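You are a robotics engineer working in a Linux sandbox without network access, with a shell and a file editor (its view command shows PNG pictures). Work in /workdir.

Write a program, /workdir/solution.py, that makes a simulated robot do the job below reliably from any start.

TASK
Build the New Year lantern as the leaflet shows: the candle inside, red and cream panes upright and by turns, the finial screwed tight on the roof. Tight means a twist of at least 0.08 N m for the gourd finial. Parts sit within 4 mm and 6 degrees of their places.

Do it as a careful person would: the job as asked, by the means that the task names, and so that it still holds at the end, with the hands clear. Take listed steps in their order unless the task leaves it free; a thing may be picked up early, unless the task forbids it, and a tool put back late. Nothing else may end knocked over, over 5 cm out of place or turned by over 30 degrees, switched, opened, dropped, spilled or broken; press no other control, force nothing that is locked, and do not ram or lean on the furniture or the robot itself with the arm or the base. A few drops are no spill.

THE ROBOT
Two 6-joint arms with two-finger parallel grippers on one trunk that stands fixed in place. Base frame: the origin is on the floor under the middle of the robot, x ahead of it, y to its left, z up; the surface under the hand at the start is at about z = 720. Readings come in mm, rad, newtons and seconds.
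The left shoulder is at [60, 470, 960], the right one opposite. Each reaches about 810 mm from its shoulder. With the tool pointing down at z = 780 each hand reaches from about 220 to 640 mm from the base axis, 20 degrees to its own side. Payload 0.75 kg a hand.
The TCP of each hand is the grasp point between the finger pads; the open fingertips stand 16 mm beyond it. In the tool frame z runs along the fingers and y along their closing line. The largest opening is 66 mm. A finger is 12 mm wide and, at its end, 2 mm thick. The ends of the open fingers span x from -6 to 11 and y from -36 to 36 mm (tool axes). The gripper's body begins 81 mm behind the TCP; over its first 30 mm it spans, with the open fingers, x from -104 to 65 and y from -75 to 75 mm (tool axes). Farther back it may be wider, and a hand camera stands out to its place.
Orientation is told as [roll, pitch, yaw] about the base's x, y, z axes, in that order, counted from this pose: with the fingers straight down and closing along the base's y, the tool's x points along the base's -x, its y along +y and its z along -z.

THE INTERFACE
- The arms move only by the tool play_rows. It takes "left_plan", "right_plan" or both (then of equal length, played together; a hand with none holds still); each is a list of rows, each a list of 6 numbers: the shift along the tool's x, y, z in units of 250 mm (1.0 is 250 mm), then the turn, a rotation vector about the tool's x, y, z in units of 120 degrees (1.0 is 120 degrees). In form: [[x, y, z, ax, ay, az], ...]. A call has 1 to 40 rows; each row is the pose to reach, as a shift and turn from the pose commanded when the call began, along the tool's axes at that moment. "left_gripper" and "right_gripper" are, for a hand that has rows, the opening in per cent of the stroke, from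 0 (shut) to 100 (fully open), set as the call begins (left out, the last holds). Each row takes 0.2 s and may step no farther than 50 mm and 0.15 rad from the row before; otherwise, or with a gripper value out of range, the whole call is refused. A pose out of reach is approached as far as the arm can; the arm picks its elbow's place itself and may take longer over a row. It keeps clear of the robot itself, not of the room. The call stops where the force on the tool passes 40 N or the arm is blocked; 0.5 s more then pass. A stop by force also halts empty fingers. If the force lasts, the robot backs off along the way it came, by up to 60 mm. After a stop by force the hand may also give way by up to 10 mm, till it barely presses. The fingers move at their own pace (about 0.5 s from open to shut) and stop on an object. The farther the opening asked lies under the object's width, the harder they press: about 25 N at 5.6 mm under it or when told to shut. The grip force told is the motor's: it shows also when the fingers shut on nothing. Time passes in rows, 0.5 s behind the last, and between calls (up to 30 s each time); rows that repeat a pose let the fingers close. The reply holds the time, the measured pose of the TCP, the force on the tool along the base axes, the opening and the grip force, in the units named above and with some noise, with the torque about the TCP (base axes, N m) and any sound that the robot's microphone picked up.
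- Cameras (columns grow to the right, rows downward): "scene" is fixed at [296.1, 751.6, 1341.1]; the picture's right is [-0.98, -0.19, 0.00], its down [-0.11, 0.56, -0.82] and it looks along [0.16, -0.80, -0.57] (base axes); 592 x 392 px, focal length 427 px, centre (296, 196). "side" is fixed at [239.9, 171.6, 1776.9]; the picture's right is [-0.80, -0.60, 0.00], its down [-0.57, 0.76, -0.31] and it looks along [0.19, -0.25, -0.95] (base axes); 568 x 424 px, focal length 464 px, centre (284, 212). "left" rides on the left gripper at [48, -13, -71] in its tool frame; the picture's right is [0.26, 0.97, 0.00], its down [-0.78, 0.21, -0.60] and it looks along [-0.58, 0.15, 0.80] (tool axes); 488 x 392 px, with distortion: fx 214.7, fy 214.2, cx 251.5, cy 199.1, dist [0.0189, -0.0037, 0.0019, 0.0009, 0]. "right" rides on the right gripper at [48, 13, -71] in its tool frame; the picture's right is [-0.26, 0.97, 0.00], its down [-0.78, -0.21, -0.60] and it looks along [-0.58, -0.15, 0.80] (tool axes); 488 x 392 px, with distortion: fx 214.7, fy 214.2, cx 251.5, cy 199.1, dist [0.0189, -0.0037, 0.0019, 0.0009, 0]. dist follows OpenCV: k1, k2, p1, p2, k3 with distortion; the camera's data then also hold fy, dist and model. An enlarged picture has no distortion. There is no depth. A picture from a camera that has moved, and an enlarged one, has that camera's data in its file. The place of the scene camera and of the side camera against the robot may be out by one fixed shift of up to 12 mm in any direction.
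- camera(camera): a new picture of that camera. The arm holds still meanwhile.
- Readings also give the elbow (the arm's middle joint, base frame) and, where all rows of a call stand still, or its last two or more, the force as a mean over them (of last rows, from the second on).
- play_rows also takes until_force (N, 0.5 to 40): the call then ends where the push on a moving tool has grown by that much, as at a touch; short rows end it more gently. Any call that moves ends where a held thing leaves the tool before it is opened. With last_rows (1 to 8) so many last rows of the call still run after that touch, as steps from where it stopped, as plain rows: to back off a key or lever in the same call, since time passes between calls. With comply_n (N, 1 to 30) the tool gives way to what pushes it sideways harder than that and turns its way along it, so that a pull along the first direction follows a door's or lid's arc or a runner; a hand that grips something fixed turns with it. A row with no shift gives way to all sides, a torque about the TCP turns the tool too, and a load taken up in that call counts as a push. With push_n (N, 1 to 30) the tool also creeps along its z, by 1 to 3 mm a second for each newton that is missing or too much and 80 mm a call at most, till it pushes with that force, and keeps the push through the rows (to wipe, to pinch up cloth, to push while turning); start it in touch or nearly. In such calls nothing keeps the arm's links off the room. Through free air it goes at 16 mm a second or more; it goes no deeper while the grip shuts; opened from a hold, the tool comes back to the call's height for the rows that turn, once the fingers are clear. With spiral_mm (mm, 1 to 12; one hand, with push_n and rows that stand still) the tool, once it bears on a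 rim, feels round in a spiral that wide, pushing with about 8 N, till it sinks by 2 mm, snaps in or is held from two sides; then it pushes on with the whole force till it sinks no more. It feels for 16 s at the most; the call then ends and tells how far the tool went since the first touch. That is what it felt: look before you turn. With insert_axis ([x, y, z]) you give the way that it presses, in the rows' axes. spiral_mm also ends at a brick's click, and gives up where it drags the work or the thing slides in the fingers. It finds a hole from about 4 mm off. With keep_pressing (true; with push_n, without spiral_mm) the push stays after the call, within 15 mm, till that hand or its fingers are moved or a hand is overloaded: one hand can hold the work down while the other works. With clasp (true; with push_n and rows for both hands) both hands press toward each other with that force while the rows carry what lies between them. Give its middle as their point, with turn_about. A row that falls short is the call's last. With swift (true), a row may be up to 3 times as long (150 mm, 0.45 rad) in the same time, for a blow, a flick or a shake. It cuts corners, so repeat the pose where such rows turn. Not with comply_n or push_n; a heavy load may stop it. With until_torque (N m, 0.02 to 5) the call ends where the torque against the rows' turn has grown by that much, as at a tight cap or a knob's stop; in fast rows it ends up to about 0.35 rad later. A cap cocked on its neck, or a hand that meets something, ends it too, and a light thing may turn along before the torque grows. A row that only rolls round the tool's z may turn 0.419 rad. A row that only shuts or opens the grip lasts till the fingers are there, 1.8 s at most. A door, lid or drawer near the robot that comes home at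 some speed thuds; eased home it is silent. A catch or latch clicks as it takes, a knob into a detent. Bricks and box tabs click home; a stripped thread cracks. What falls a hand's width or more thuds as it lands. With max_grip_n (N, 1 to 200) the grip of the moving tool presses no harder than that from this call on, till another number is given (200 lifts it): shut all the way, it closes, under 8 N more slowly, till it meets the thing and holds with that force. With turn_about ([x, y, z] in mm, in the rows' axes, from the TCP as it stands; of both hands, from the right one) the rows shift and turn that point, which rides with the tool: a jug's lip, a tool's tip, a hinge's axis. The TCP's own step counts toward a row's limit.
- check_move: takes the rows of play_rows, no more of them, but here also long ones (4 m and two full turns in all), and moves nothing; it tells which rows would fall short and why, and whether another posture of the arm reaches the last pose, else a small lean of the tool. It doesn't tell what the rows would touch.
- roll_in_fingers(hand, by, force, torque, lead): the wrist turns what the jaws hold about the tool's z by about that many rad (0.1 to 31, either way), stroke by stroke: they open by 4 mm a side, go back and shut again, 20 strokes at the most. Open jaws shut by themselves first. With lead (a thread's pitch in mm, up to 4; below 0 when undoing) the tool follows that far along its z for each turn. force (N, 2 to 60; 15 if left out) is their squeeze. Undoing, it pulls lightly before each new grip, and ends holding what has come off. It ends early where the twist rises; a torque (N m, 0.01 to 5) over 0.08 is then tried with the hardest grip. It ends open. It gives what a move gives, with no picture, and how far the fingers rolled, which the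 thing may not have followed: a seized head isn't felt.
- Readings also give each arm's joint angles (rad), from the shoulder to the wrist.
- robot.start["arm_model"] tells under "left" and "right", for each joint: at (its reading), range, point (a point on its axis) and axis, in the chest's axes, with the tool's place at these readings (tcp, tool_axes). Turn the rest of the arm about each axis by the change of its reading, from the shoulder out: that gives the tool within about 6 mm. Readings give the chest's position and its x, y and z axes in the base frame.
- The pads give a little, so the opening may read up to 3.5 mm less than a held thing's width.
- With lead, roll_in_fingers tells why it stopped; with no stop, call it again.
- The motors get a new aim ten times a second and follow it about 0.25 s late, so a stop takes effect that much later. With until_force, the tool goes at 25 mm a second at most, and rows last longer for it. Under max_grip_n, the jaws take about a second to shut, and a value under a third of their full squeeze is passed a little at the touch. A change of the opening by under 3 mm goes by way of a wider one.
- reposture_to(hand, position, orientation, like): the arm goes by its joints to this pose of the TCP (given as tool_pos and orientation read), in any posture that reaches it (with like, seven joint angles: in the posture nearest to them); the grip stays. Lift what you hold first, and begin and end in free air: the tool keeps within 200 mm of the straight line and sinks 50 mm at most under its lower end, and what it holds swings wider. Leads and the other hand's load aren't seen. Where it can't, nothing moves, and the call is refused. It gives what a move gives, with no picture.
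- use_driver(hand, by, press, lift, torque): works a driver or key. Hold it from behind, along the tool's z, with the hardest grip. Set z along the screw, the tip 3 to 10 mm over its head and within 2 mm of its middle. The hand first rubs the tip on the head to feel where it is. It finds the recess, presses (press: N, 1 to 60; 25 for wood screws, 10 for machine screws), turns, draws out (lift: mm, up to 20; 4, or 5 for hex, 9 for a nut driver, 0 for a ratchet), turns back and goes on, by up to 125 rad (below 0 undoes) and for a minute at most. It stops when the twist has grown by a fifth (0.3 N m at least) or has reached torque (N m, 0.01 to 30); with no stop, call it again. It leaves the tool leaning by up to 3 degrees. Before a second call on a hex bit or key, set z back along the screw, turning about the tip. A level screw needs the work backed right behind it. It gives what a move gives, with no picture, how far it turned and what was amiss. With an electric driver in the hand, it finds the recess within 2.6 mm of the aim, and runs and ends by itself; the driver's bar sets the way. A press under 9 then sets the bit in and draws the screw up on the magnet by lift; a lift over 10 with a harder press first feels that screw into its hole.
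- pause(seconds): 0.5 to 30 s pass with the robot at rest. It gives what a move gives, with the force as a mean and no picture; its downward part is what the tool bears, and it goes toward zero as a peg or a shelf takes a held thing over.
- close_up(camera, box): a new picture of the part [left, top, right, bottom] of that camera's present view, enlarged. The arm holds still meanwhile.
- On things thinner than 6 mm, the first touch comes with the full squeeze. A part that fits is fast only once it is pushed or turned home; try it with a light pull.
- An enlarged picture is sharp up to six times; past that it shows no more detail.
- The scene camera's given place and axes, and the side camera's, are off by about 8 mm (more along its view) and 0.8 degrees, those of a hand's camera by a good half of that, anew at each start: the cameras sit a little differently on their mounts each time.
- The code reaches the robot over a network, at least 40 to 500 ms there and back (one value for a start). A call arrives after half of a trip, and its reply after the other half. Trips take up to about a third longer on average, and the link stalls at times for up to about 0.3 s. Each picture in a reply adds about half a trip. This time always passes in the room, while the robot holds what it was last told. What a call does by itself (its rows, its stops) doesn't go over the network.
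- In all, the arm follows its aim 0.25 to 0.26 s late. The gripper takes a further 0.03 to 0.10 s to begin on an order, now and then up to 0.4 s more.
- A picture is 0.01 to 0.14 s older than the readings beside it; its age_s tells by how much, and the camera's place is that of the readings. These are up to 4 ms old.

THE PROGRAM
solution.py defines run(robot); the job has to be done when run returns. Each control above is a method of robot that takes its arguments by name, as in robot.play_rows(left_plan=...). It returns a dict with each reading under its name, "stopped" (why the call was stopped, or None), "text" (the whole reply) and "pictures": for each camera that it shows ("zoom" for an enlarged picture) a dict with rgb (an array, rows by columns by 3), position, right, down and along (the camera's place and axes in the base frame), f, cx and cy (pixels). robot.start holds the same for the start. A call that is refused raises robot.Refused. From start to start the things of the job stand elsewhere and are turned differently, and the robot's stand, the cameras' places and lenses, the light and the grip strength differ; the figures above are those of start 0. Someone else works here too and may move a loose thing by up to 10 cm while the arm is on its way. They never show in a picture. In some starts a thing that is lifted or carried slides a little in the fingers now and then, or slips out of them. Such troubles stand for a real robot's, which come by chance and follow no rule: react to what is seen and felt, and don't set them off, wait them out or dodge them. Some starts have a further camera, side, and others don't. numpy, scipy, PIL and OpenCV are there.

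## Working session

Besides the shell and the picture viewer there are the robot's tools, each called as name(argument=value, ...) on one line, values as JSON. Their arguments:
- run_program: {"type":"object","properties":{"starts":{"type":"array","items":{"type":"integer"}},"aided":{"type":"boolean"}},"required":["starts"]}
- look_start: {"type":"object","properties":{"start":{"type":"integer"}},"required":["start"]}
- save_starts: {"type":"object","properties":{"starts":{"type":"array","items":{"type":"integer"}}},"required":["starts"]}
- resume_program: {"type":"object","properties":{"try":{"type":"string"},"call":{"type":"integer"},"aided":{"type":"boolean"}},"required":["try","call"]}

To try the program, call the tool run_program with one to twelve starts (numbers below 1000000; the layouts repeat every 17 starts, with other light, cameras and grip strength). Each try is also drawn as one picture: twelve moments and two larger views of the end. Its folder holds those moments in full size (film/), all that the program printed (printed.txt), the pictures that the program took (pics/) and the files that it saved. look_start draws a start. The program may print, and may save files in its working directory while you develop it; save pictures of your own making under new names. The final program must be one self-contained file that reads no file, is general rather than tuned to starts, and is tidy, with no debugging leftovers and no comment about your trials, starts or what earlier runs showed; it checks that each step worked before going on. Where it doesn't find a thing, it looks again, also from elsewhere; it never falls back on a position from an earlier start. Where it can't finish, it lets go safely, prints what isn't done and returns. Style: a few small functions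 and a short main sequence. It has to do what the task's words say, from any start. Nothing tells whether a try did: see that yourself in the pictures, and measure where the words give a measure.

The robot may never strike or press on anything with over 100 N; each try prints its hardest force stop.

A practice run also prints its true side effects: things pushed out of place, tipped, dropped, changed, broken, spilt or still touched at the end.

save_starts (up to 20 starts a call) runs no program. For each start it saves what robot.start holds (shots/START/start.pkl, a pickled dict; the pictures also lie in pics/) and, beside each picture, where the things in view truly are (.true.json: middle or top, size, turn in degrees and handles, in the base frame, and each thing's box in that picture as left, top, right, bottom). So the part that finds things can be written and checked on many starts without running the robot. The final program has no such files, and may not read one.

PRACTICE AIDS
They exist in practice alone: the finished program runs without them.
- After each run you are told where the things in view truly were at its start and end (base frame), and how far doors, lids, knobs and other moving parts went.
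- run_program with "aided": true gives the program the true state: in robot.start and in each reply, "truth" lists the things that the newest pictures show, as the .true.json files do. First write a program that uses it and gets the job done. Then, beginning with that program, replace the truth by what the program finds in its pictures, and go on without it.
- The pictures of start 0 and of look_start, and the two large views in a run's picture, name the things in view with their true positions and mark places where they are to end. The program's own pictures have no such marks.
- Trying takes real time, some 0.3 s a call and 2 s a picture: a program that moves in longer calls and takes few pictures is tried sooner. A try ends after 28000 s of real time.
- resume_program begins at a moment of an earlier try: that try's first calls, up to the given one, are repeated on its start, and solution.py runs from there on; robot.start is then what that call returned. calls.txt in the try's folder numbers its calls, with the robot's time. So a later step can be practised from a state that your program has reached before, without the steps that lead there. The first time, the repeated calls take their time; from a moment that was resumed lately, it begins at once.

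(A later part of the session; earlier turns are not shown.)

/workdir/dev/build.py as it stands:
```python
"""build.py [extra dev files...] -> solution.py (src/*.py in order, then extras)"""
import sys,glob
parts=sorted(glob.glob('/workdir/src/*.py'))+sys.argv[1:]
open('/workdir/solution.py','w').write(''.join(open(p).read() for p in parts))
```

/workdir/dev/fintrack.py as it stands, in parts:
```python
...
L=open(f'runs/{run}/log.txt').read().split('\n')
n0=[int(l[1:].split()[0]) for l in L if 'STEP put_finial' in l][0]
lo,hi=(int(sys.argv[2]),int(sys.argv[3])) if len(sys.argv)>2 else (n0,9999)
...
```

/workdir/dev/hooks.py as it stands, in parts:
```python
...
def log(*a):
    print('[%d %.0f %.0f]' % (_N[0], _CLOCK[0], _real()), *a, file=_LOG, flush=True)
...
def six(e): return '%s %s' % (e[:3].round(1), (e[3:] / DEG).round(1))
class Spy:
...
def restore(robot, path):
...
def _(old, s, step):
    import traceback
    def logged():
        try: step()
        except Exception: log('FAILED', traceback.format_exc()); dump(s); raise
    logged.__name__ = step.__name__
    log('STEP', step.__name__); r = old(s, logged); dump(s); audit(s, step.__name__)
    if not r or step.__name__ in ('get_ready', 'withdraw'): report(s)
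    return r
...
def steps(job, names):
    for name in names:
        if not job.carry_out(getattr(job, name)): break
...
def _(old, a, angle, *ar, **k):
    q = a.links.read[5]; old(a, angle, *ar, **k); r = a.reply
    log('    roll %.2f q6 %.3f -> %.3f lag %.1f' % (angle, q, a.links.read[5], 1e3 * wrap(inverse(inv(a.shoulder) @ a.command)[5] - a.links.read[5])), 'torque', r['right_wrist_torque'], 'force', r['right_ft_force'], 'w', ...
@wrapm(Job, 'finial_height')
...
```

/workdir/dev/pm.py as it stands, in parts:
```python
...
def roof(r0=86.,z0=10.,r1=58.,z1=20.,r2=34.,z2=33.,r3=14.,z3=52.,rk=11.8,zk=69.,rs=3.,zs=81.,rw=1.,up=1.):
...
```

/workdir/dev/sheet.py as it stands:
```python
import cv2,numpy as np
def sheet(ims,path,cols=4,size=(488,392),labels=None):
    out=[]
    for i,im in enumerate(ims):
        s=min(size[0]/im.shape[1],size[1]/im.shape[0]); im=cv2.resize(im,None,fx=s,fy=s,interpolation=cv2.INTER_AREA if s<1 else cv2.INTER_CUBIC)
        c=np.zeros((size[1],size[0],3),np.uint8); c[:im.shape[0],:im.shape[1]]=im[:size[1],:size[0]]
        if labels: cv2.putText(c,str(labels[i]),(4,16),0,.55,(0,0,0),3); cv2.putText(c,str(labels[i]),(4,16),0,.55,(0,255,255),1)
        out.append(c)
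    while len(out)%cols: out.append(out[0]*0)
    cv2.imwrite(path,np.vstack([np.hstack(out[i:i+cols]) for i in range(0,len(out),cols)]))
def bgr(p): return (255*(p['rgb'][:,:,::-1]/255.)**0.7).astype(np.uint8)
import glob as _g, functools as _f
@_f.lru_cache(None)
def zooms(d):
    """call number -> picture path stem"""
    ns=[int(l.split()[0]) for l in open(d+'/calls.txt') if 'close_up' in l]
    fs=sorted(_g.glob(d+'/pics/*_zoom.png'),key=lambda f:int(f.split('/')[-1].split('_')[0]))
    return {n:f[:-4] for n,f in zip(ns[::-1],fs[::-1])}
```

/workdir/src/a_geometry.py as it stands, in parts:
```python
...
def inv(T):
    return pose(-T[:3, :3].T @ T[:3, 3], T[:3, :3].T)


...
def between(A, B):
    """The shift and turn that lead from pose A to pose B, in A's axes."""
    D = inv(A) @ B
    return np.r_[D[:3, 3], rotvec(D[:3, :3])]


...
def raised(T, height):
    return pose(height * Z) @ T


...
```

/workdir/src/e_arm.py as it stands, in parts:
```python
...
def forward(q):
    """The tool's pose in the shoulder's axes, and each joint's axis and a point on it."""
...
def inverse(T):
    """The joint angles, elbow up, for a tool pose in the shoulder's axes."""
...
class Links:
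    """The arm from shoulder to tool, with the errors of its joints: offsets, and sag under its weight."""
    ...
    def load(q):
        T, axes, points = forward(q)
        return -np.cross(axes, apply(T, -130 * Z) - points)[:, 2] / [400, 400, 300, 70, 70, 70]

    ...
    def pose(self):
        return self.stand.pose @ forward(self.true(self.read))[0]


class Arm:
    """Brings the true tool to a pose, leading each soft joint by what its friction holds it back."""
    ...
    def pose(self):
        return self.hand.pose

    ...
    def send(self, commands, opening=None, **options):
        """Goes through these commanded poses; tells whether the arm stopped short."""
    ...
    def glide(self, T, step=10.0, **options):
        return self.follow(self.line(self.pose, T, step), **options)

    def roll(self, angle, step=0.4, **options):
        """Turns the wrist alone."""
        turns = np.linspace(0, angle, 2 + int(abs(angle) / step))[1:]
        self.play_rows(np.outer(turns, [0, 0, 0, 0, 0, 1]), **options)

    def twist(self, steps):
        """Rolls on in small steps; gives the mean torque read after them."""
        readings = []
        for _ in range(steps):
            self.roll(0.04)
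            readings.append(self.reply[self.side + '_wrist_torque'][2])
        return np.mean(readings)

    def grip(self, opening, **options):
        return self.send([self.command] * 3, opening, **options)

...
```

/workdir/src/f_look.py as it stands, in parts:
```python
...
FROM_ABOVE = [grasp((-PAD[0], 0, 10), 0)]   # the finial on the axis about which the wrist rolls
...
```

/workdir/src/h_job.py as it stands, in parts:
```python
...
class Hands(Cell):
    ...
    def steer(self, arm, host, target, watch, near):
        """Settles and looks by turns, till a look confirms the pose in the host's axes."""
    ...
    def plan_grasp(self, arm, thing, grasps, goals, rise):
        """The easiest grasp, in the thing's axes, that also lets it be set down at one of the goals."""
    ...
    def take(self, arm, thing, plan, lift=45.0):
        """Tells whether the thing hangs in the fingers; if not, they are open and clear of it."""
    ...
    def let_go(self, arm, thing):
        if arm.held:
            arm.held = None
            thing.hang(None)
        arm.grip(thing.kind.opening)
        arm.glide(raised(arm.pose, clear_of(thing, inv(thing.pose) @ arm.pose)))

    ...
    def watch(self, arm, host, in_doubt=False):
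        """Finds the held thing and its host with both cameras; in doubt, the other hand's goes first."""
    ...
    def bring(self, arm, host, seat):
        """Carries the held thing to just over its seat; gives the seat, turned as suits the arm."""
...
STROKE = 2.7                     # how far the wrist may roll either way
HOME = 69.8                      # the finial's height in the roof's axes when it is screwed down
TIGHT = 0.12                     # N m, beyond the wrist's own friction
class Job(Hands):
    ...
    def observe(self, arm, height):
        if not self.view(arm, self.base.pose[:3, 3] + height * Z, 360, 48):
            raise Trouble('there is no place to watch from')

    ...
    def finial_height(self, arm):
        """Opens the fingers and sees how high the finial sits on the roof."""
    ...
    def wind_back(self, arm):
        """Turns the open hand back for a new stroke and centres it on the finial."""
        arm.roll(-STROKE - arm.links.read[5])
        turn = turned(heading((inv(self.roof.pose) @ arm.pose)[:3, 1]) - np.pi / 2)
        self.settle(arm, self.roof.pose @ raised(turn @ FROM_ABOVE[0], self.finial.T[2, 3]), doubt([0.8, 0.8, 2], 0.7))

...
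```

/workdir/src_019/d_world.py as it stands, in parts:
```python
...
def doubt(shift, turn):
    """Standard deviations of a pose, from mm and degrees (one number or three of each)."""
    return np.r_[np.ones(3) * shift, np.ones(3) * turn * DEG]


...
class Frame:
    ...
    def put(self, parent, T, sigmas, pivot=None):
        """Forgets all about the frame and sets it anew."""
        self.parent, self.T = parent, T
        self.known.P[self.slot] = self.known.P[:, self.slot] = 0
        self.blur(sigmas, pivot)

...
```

View /workdir/tmp/ov.png

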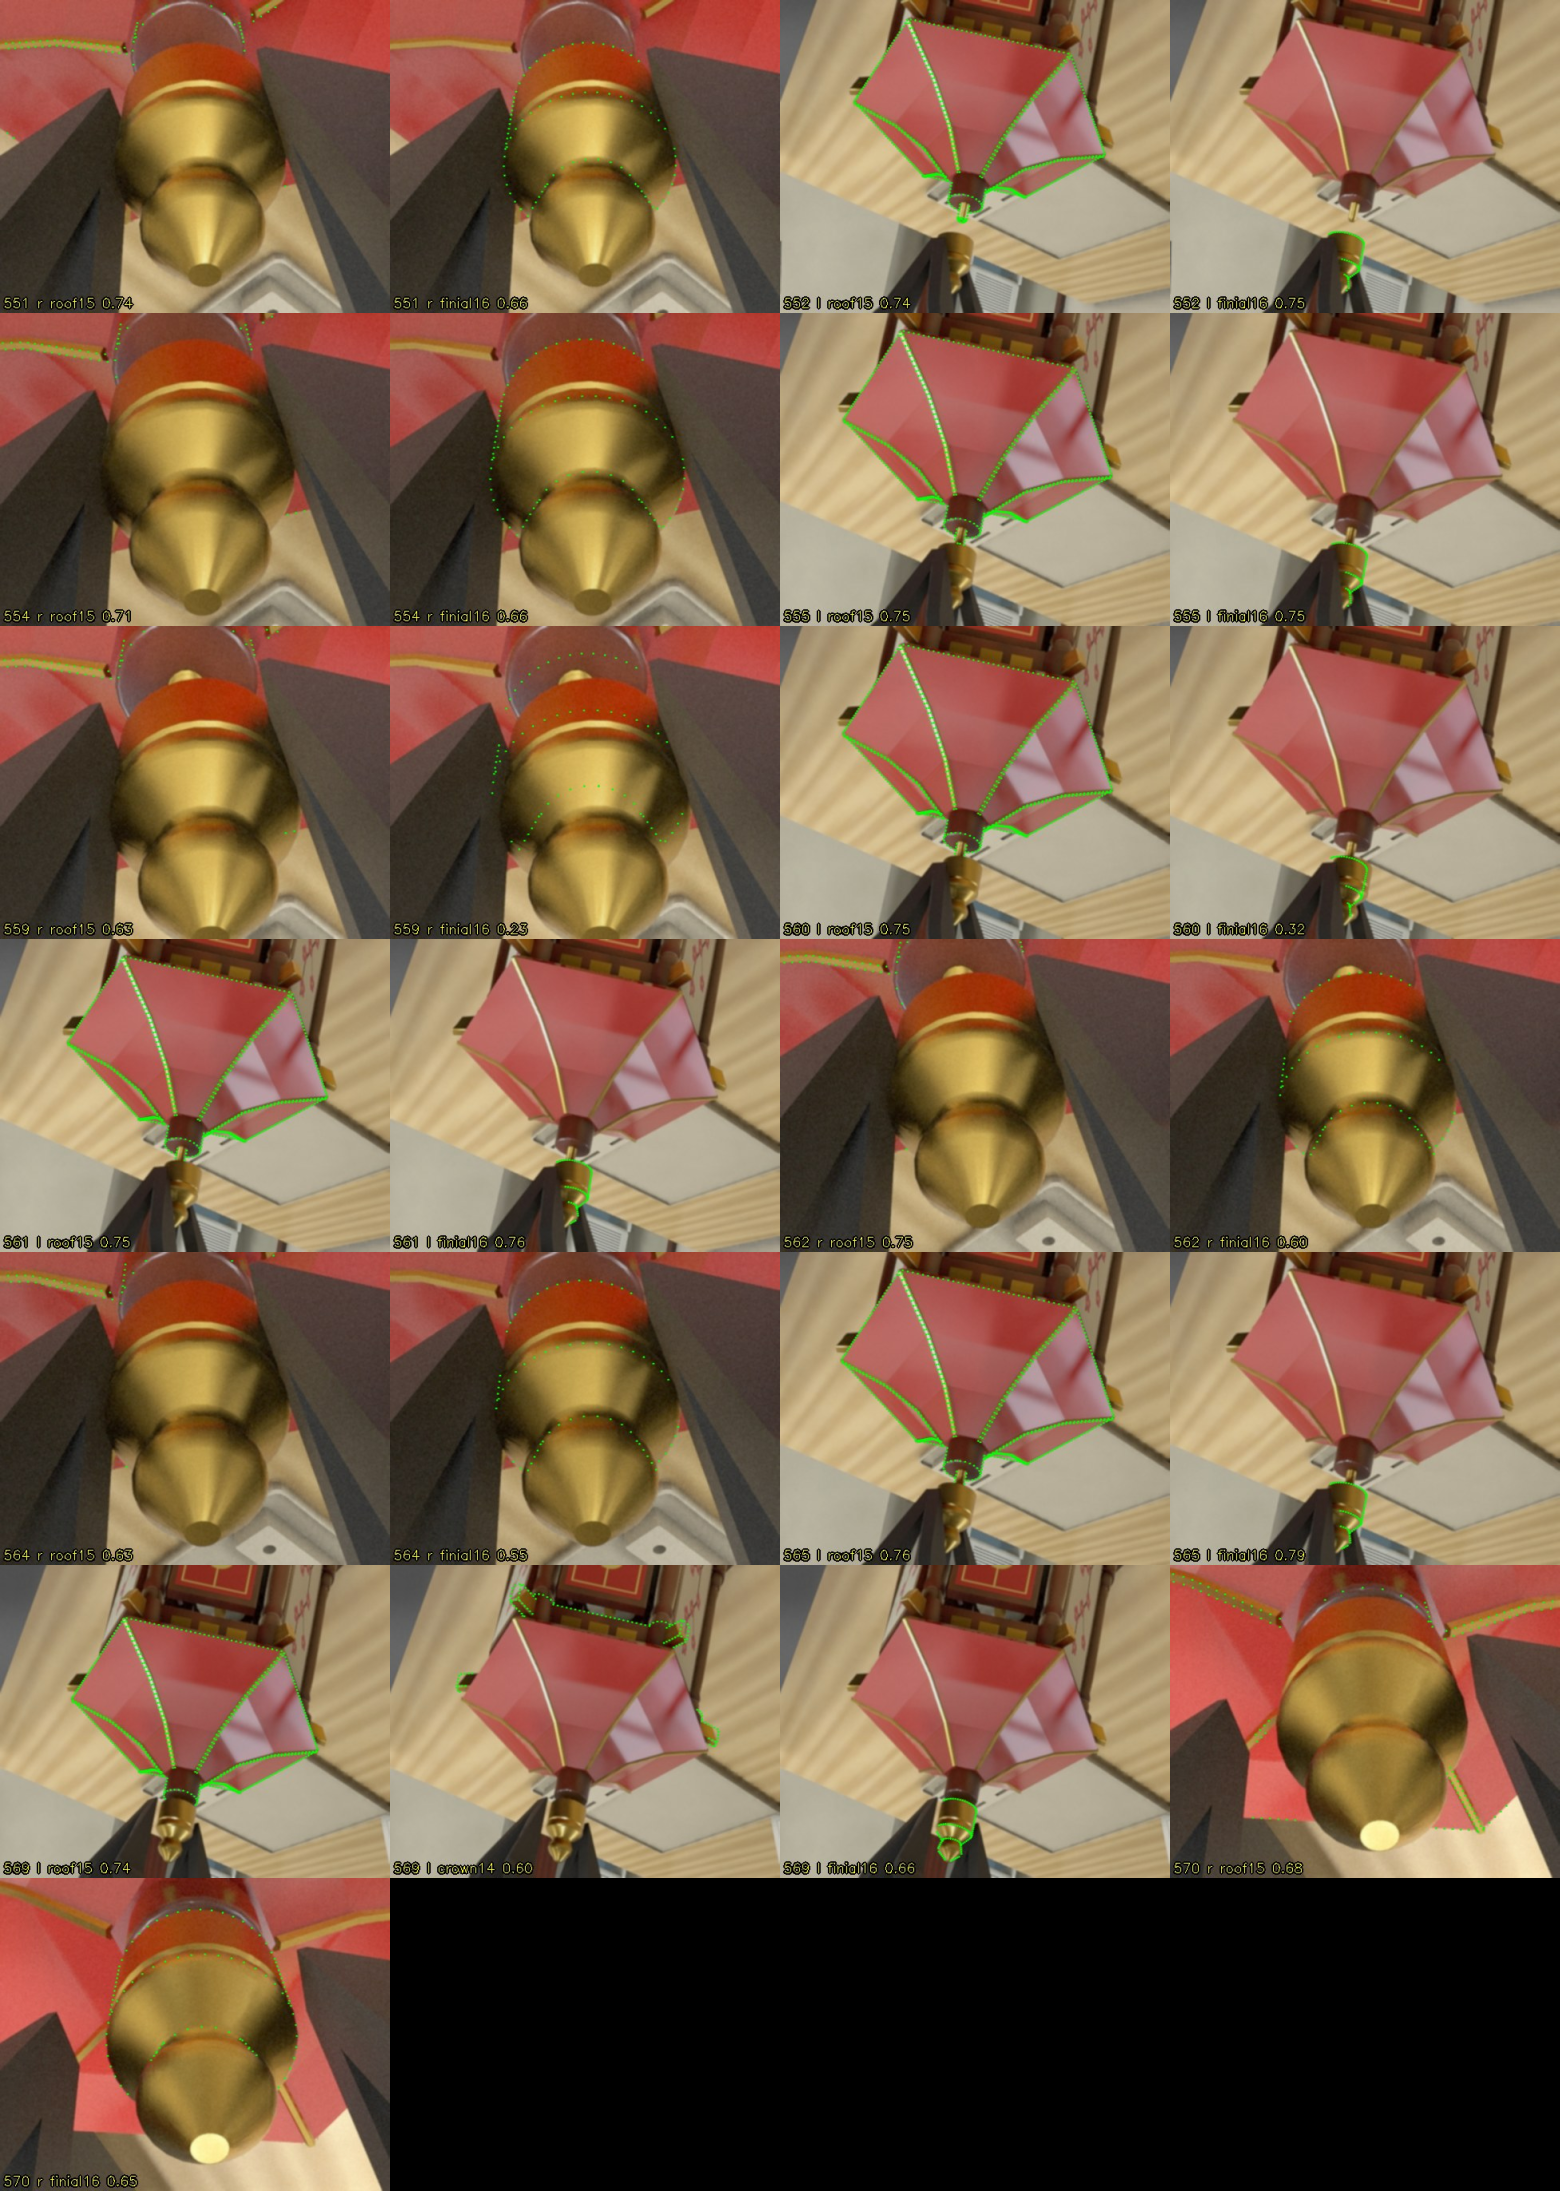

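```bash
cd /workdir && cat > dev/t_stiff.py <<'E'
import sys
sys.path.insert(0,'/workdir/dev')
from offline import *
np.set_printoptions(precision=2,suppress=True,linewidth=200)
for run in sorted(glob.glob('runs/023_*'))[:12]:
    A=[];
    for f in glob.glob(run+'/state_*.pkl'):
        st=pickle.load(open(f,'rb')); start=st['start']
        for side,a in zip(('left','right'),st['arms']):
            if side!='right': continue
            sh=pose(start['chest position']+np.array(start['arm_model'][side]['point'][1])); r=a['reply']
            q=inverse(inv(sh)@a['told']); c=inverse(inv(sh)@a['command']); T,axes,pts=forward(q)
            F=np.array(r[side+'_ft_force']); M=np.array(r[side+'_wrist_torque'])
            tau=np.cross(axes,T[:3,3]-pts)@F/1000+axes@M
            A.append(np.r_[tau,(q-c)*1e3,Links.load(q)])
    A=np.array(A); out=[]
    for j in range(6):
        X_=np.c_[A[:,6+j],A[:,12+j]] if j in(1,2,3,4) else A[:,6+j:7+j]
        k=np.linalg.lstsq(X_,A[:,j],rcond=None)[0]; out.append('%s sd %.2f/%.2f'%((k*[1e3,1][:len(k)]).round(1),(A[:,j]-X_@k).std(),A[:,j].std()))
    print(run[5:],len(A),' | '.join(out))
E
python3 dev/t_stiff.py
```

```text
023_start0 27 [23.9] sd 0.35/0.35 | [-58.7   1.2] sd 0.52/0.55 | [290.4  -2.3] sd 1.13/1.41 | [7.6 2.6] sd 0.11/0.12 | [144.8  -2.5] sd 0.46/0.57 | [3.4] sd 0.04/0.04
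023_start1 30 [22.4] sd 0.26/0.27 | [-134.9    2.7] sd 0.64/0.76 | [105.2  -1.4] sd 1.76/1.79 | [-7.1  0.2] sd 0.09/0.09 | [30.8 -1. ] sd 1.05/0.98 | [1.1] sd 0.03/0.03
023_start10 32 [-25.7] sd 0.28/0.28 | [54.  -0.6] sd 0.85/0.78 | [392.4  -3.1] sd 1.28/1.60 | [5.  0.2] sd 0.10/0.11 | [40.3 -0.6] sd 0.83/0.82 | [1.6] sd 0.04/0.04
023_start11 22 [66.4] sd 0.33/0.40 | [89.7 -1.6] sd 1.26/1.34 | [372.5  -3.2] sd 1.61/2.37 | [-7.9  0.2] sd 0.16/0.17 | [-85.6  -1.2] sd 1.07/1.05 | [0.7] sd 0.03/0.03
023_start12 27 [-7.3] sd 0.23/0.23 | [-85.    2.1] sd 0.57/0.62 | [261.9  -2.1] sd 1.29/1.48 | [ 3.6 -0.6] sd 0.08/0.10 | [-15.6  -0.6] sd 0.65/0.63 | [-0.9] sd 0.02/0.02
023_start13 26 [62.8] sd 0.30/0.32 | [-61.1   1.9] sd 0.60/0.68 | [145.8  -1.6] sd 1.66/1.71 | [ 3.3 -0.1] sd 0.19/0.19 | [-7.2 -1.4] sd 0.70/0.78 | [-1.7] sd 0.03/0.03
023_start15 27 [20.7] sd 0.34/0.33 | [-83.4   1.9] sd 0.58/0.64 | [470.1  -3.5] sd 0.95/1.82 | [17.   1.8] sd 0.10/0.12 | [-181.8   -0.7] sd 0.72/0.79 | [-1.7] sd 0.04/0.04
023_start16 28 [-25.] sd 0.34/0.36 | [-81.    1.9] sd 0.79/0.77 | [253.8  -1.9] sd 1.43/1.67 | [20.8  0. ] sd 0.14/0.17 | [-17.3  -0.3] sd 0.74/0.68 | [0.] sd 0.03/0.03
023_start2 28 [17.1] sd 0.25/0.25 | [-117.5    2.8] sd 0.72/0.74 | [291.7  -1.9] sd 1.42/1.69 | [ 4.2 -0.8] sd 0.09/0.09 | [-2.5 -0.3] sd 0.90/0.89 | [1.2] sd 0.03/0.03
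023_start4 27 [28.5] sd 0.22/0.23 | [-29.5   0.9] sd 0.46/0.45 | [47.3 -0.5] sd 1.26/1.26 | [11.8 -0.1] sd 0.08/0.09 | [89.8 -0.8] sd 0.71/0.71 | [1.4] sd 0.03/0.03
023_start6 29 [-39.5] sd 0.24/0.28 | [-154.8    3.9] sd 0.60/0.79 | [509.4  -3.4] sd 1.29/1.81 | [ 5.2 -1.1] sd 0.12/0.12 | [-69.4  -0.3] sd 0.74/0.78 | [1.7] sd 0.02/0.03
023_start9 26 [37.8] sd 0.27/0.29 | [13.2  0.2] sd 0.46/0.48 | [372.9  -2.8] sd 1.06/1.21 | [-2.2  0.8] sd 0.13/0.13 | [66.7 -1. ] sd 0.55/0.53 | [-0.2] sd 0.03/0.03
```

```bash
cd /workdir && cp -r src src_023 && cat > dev/x_fin.py <<'E'

GIVE = np.array([0, 1.5, 1.3, 0, 0, 0]) / 1e3
def bear(self, force):
    q, start = self.links.read, inverse(inv(self.shoulder) @ self.command)
    goal = q + Links.load(q) * (force * GIVE - self.sag + self.play * [0, force > 0, 0, 0, 0, 0])
    T = self.pose
    self.send([self.shoulder @ forward(c)[0] for c in np.linspace(start, goal, 5)[1:]])
    r = self.reply
    log('    grip bear', force, 'moved', six(between(T, self.pose)), 'force', r['right_ft_force'], 'torque', r['right_wrist_torque'], 'w', self.width)
Arm.bear = bear

def explore(self):
    arm, finial = self.right, self.finial
    self.observe(self.left, 200)
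    seat = pose(77 * Z)
    assert self.take(arm, finial, self.plan_grasp(arm, finial, FROM_ABOVE, [self.roof.pose @ seat], 20))
    seat = self.bring(arm, self.roof, seat)
    self.steer(arm, self.roof, raised(seat, 7), lambda: self.watch(arm, self.roof), doubt([0.6, 0.6, 2], 0.7))
    arm.glide(self.roof.pose @ raised(seat, -1) @ inv(finial.T), 3, free=False)
    arm.held = None
    finial.put(self.roof, raised(seat, -1), doubt([0.5, 0.5, 1.5], 1.0))
    arm.bear(8)
    arm.roll(0.7, 0.1)
    arm.bear(0)
    self.finial_height(arm)
    for force in 6, 12, 18, 12, 12, 12, 12, 12, 12, 12:
        low = finial.T[2, 3] < HOME + 1.4
        self.wind_back(arm)
        idle = arm.twist(5 if low else 1)
        arm.grip(0)
        arm.bear(18 if low else force)
        arm.roll(STROKE - arm.links.read[5], 0.14 if low else 0.4, until_torque=0.06)
        tight = low and any(arm.twist(3) - idle > TIGHT for _ in range(16) if arm.links.read[5] < STROKE - 0.1)
        if tight:
            arm.roll(-0.03); arm.roll(-0.03); arm.roll(-0.03)
        arm.bear(0)
        if self.finial_height(arm) < HOME + 0.7 and tight:
            break
    self.let_go(arm, finial)
Job.explore = explore

def run(robot):
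    job = restore(Spy(robot), STATE)
    log('STEP put_finial')
    steps(job, ['explore', 'withdraw'])
E
grep 'STEP put_finial' -B3 runs/023_start4/log.txt | cut -c1-100; ls runs/023_start4 | grep state_4; echo "STATE='/workdir/runs/023_start4/state_468.pkl'" > tmp/st.py
```

```text
[467 835 1461]   travel l [ 300.  380. 1030.] err [-0.3 -0.4 -1.1] [-0.2  0.1  0.3] q [-0.36 -0.42  
[467 835 1461] STATE saved 467
[468 835 1463] AUDIT fetch_finial base [295.0, -70.0, 739.0] -119.0 [('post', 70.3, 813.0, 0), ('pos
[468 835 1463] STEP put_finial
state_41.pkl
state_424.pkl
state_446.pkl
state_449.pkl
state_467.pkl
state_48.pkl
```

```bash
cd /workdir && echo "STATE='/workdir/runs/023_start4/state_467.pkl'" > tmp/st.py && python3 dev/build.py dev/hooks.py tmp/st.py dev/x_fin.py && python3 -c "import ast;ast.parse(open('solution.py').read())"
```

```text
(no output)
```

resume_program(try="023_start4", call=467, aided=true)

```text
start 4: the program ran to its end; ended at 1109 s after 182 calls; force stops 0; side effects: none; picture: runs/024_start4/film.png
truly, at the start (base frame, mm): lantern base middle [535.0, 50.0, 739.0], turned -90.0 degrees; lantern post middle [450.0, 465.0, 798.0], turned -90.0 degrees; lantern post middle [450.0, 425.0, 798.0], turned -90.0 degrees; lantern post middle [450.0, 385.0, 798.0], turned -90.0 degrees; lantern post middle [450.0, 345.0, 798.0], turned -90.0 degrees; lantern post middle [450.0, 305.0, 798.0], turned -90.0 degrees; lantern post middle [450.0, 265.0, 798.0], turned -90.0 degrees; lantern crown middle [710.0, 403.0, 739.0], turned -161.0 degrees; battery candle middle [520.0, 270.0, 761.0], turned -90.0 degrees; red lantern pane middle [442.0, -183.0, 787.0], turned -90.0 degrees; cream lantern pane middle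 [442.0, -347.0, 787.0], turned -90.0 degrees; red lantern pane middle [442.0, -265.0, 787.0], turned -90.0 degrees; cream lantern pane middle [495.0, -183.0, 787.0], turned -90.0 degrees; red lantern pane middle [495.0, -347.0, 787.0], turned -90.0 degrees; cream lantern pane middle [495.0, -265.0, 787.0], turned -90.0 degrees; lantern roof middle [642.0, -327.0, 765.0], turned 16.0 degrees
truly, at the end (base frame, mm): lantern base middle [295.0, -70.0, 739.0], turned -119.0 degrees; lantern post middle [260.0, -10.0, 813.0], turned 169.0 degrees; lantern post middle [330.0, -9.0, 813.0], turned 168.0 degrees; lantern post middle [225.0, -70.0, 813.0], turned 134.0 degrees; lantern post middle [366.0, -69.0, 813.0], turned 166.0 degrees; lantern post middle [261.0, -131.0, 813.0], turned 136.0 degrees; lantern post middle [331.0, -130.0, 813.0], turned 166.0 degrees; lantern crown middle [295.0, -70.0, 877.0], turned 120.0 degrees; battery candle middle [295.0, -70.0, 776.0], turned -15.0 degrees; red lantern pane middle [348.0, -39.0, 802.0], turned -60.0 degrees; cream lantern pane middle [347.0, -100.0, 802.0], turned -120.0 degrees; red lantern pane middle [242.0, -41.0, 802.0], turned -119.0 degrees; cream lantern pane middle [294.0, -11.0, 802.0], turned -179.0 degrees; red lantern pane middle [295.0, -126.0, 802.0], turned -179.0 degrees; cream lantern pane middle [245.0, -99.0, 802.0], turned -60.0 degrees; lantern roof middle [295.0, -70.0, 918.0], turned 60.0 degrees
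```

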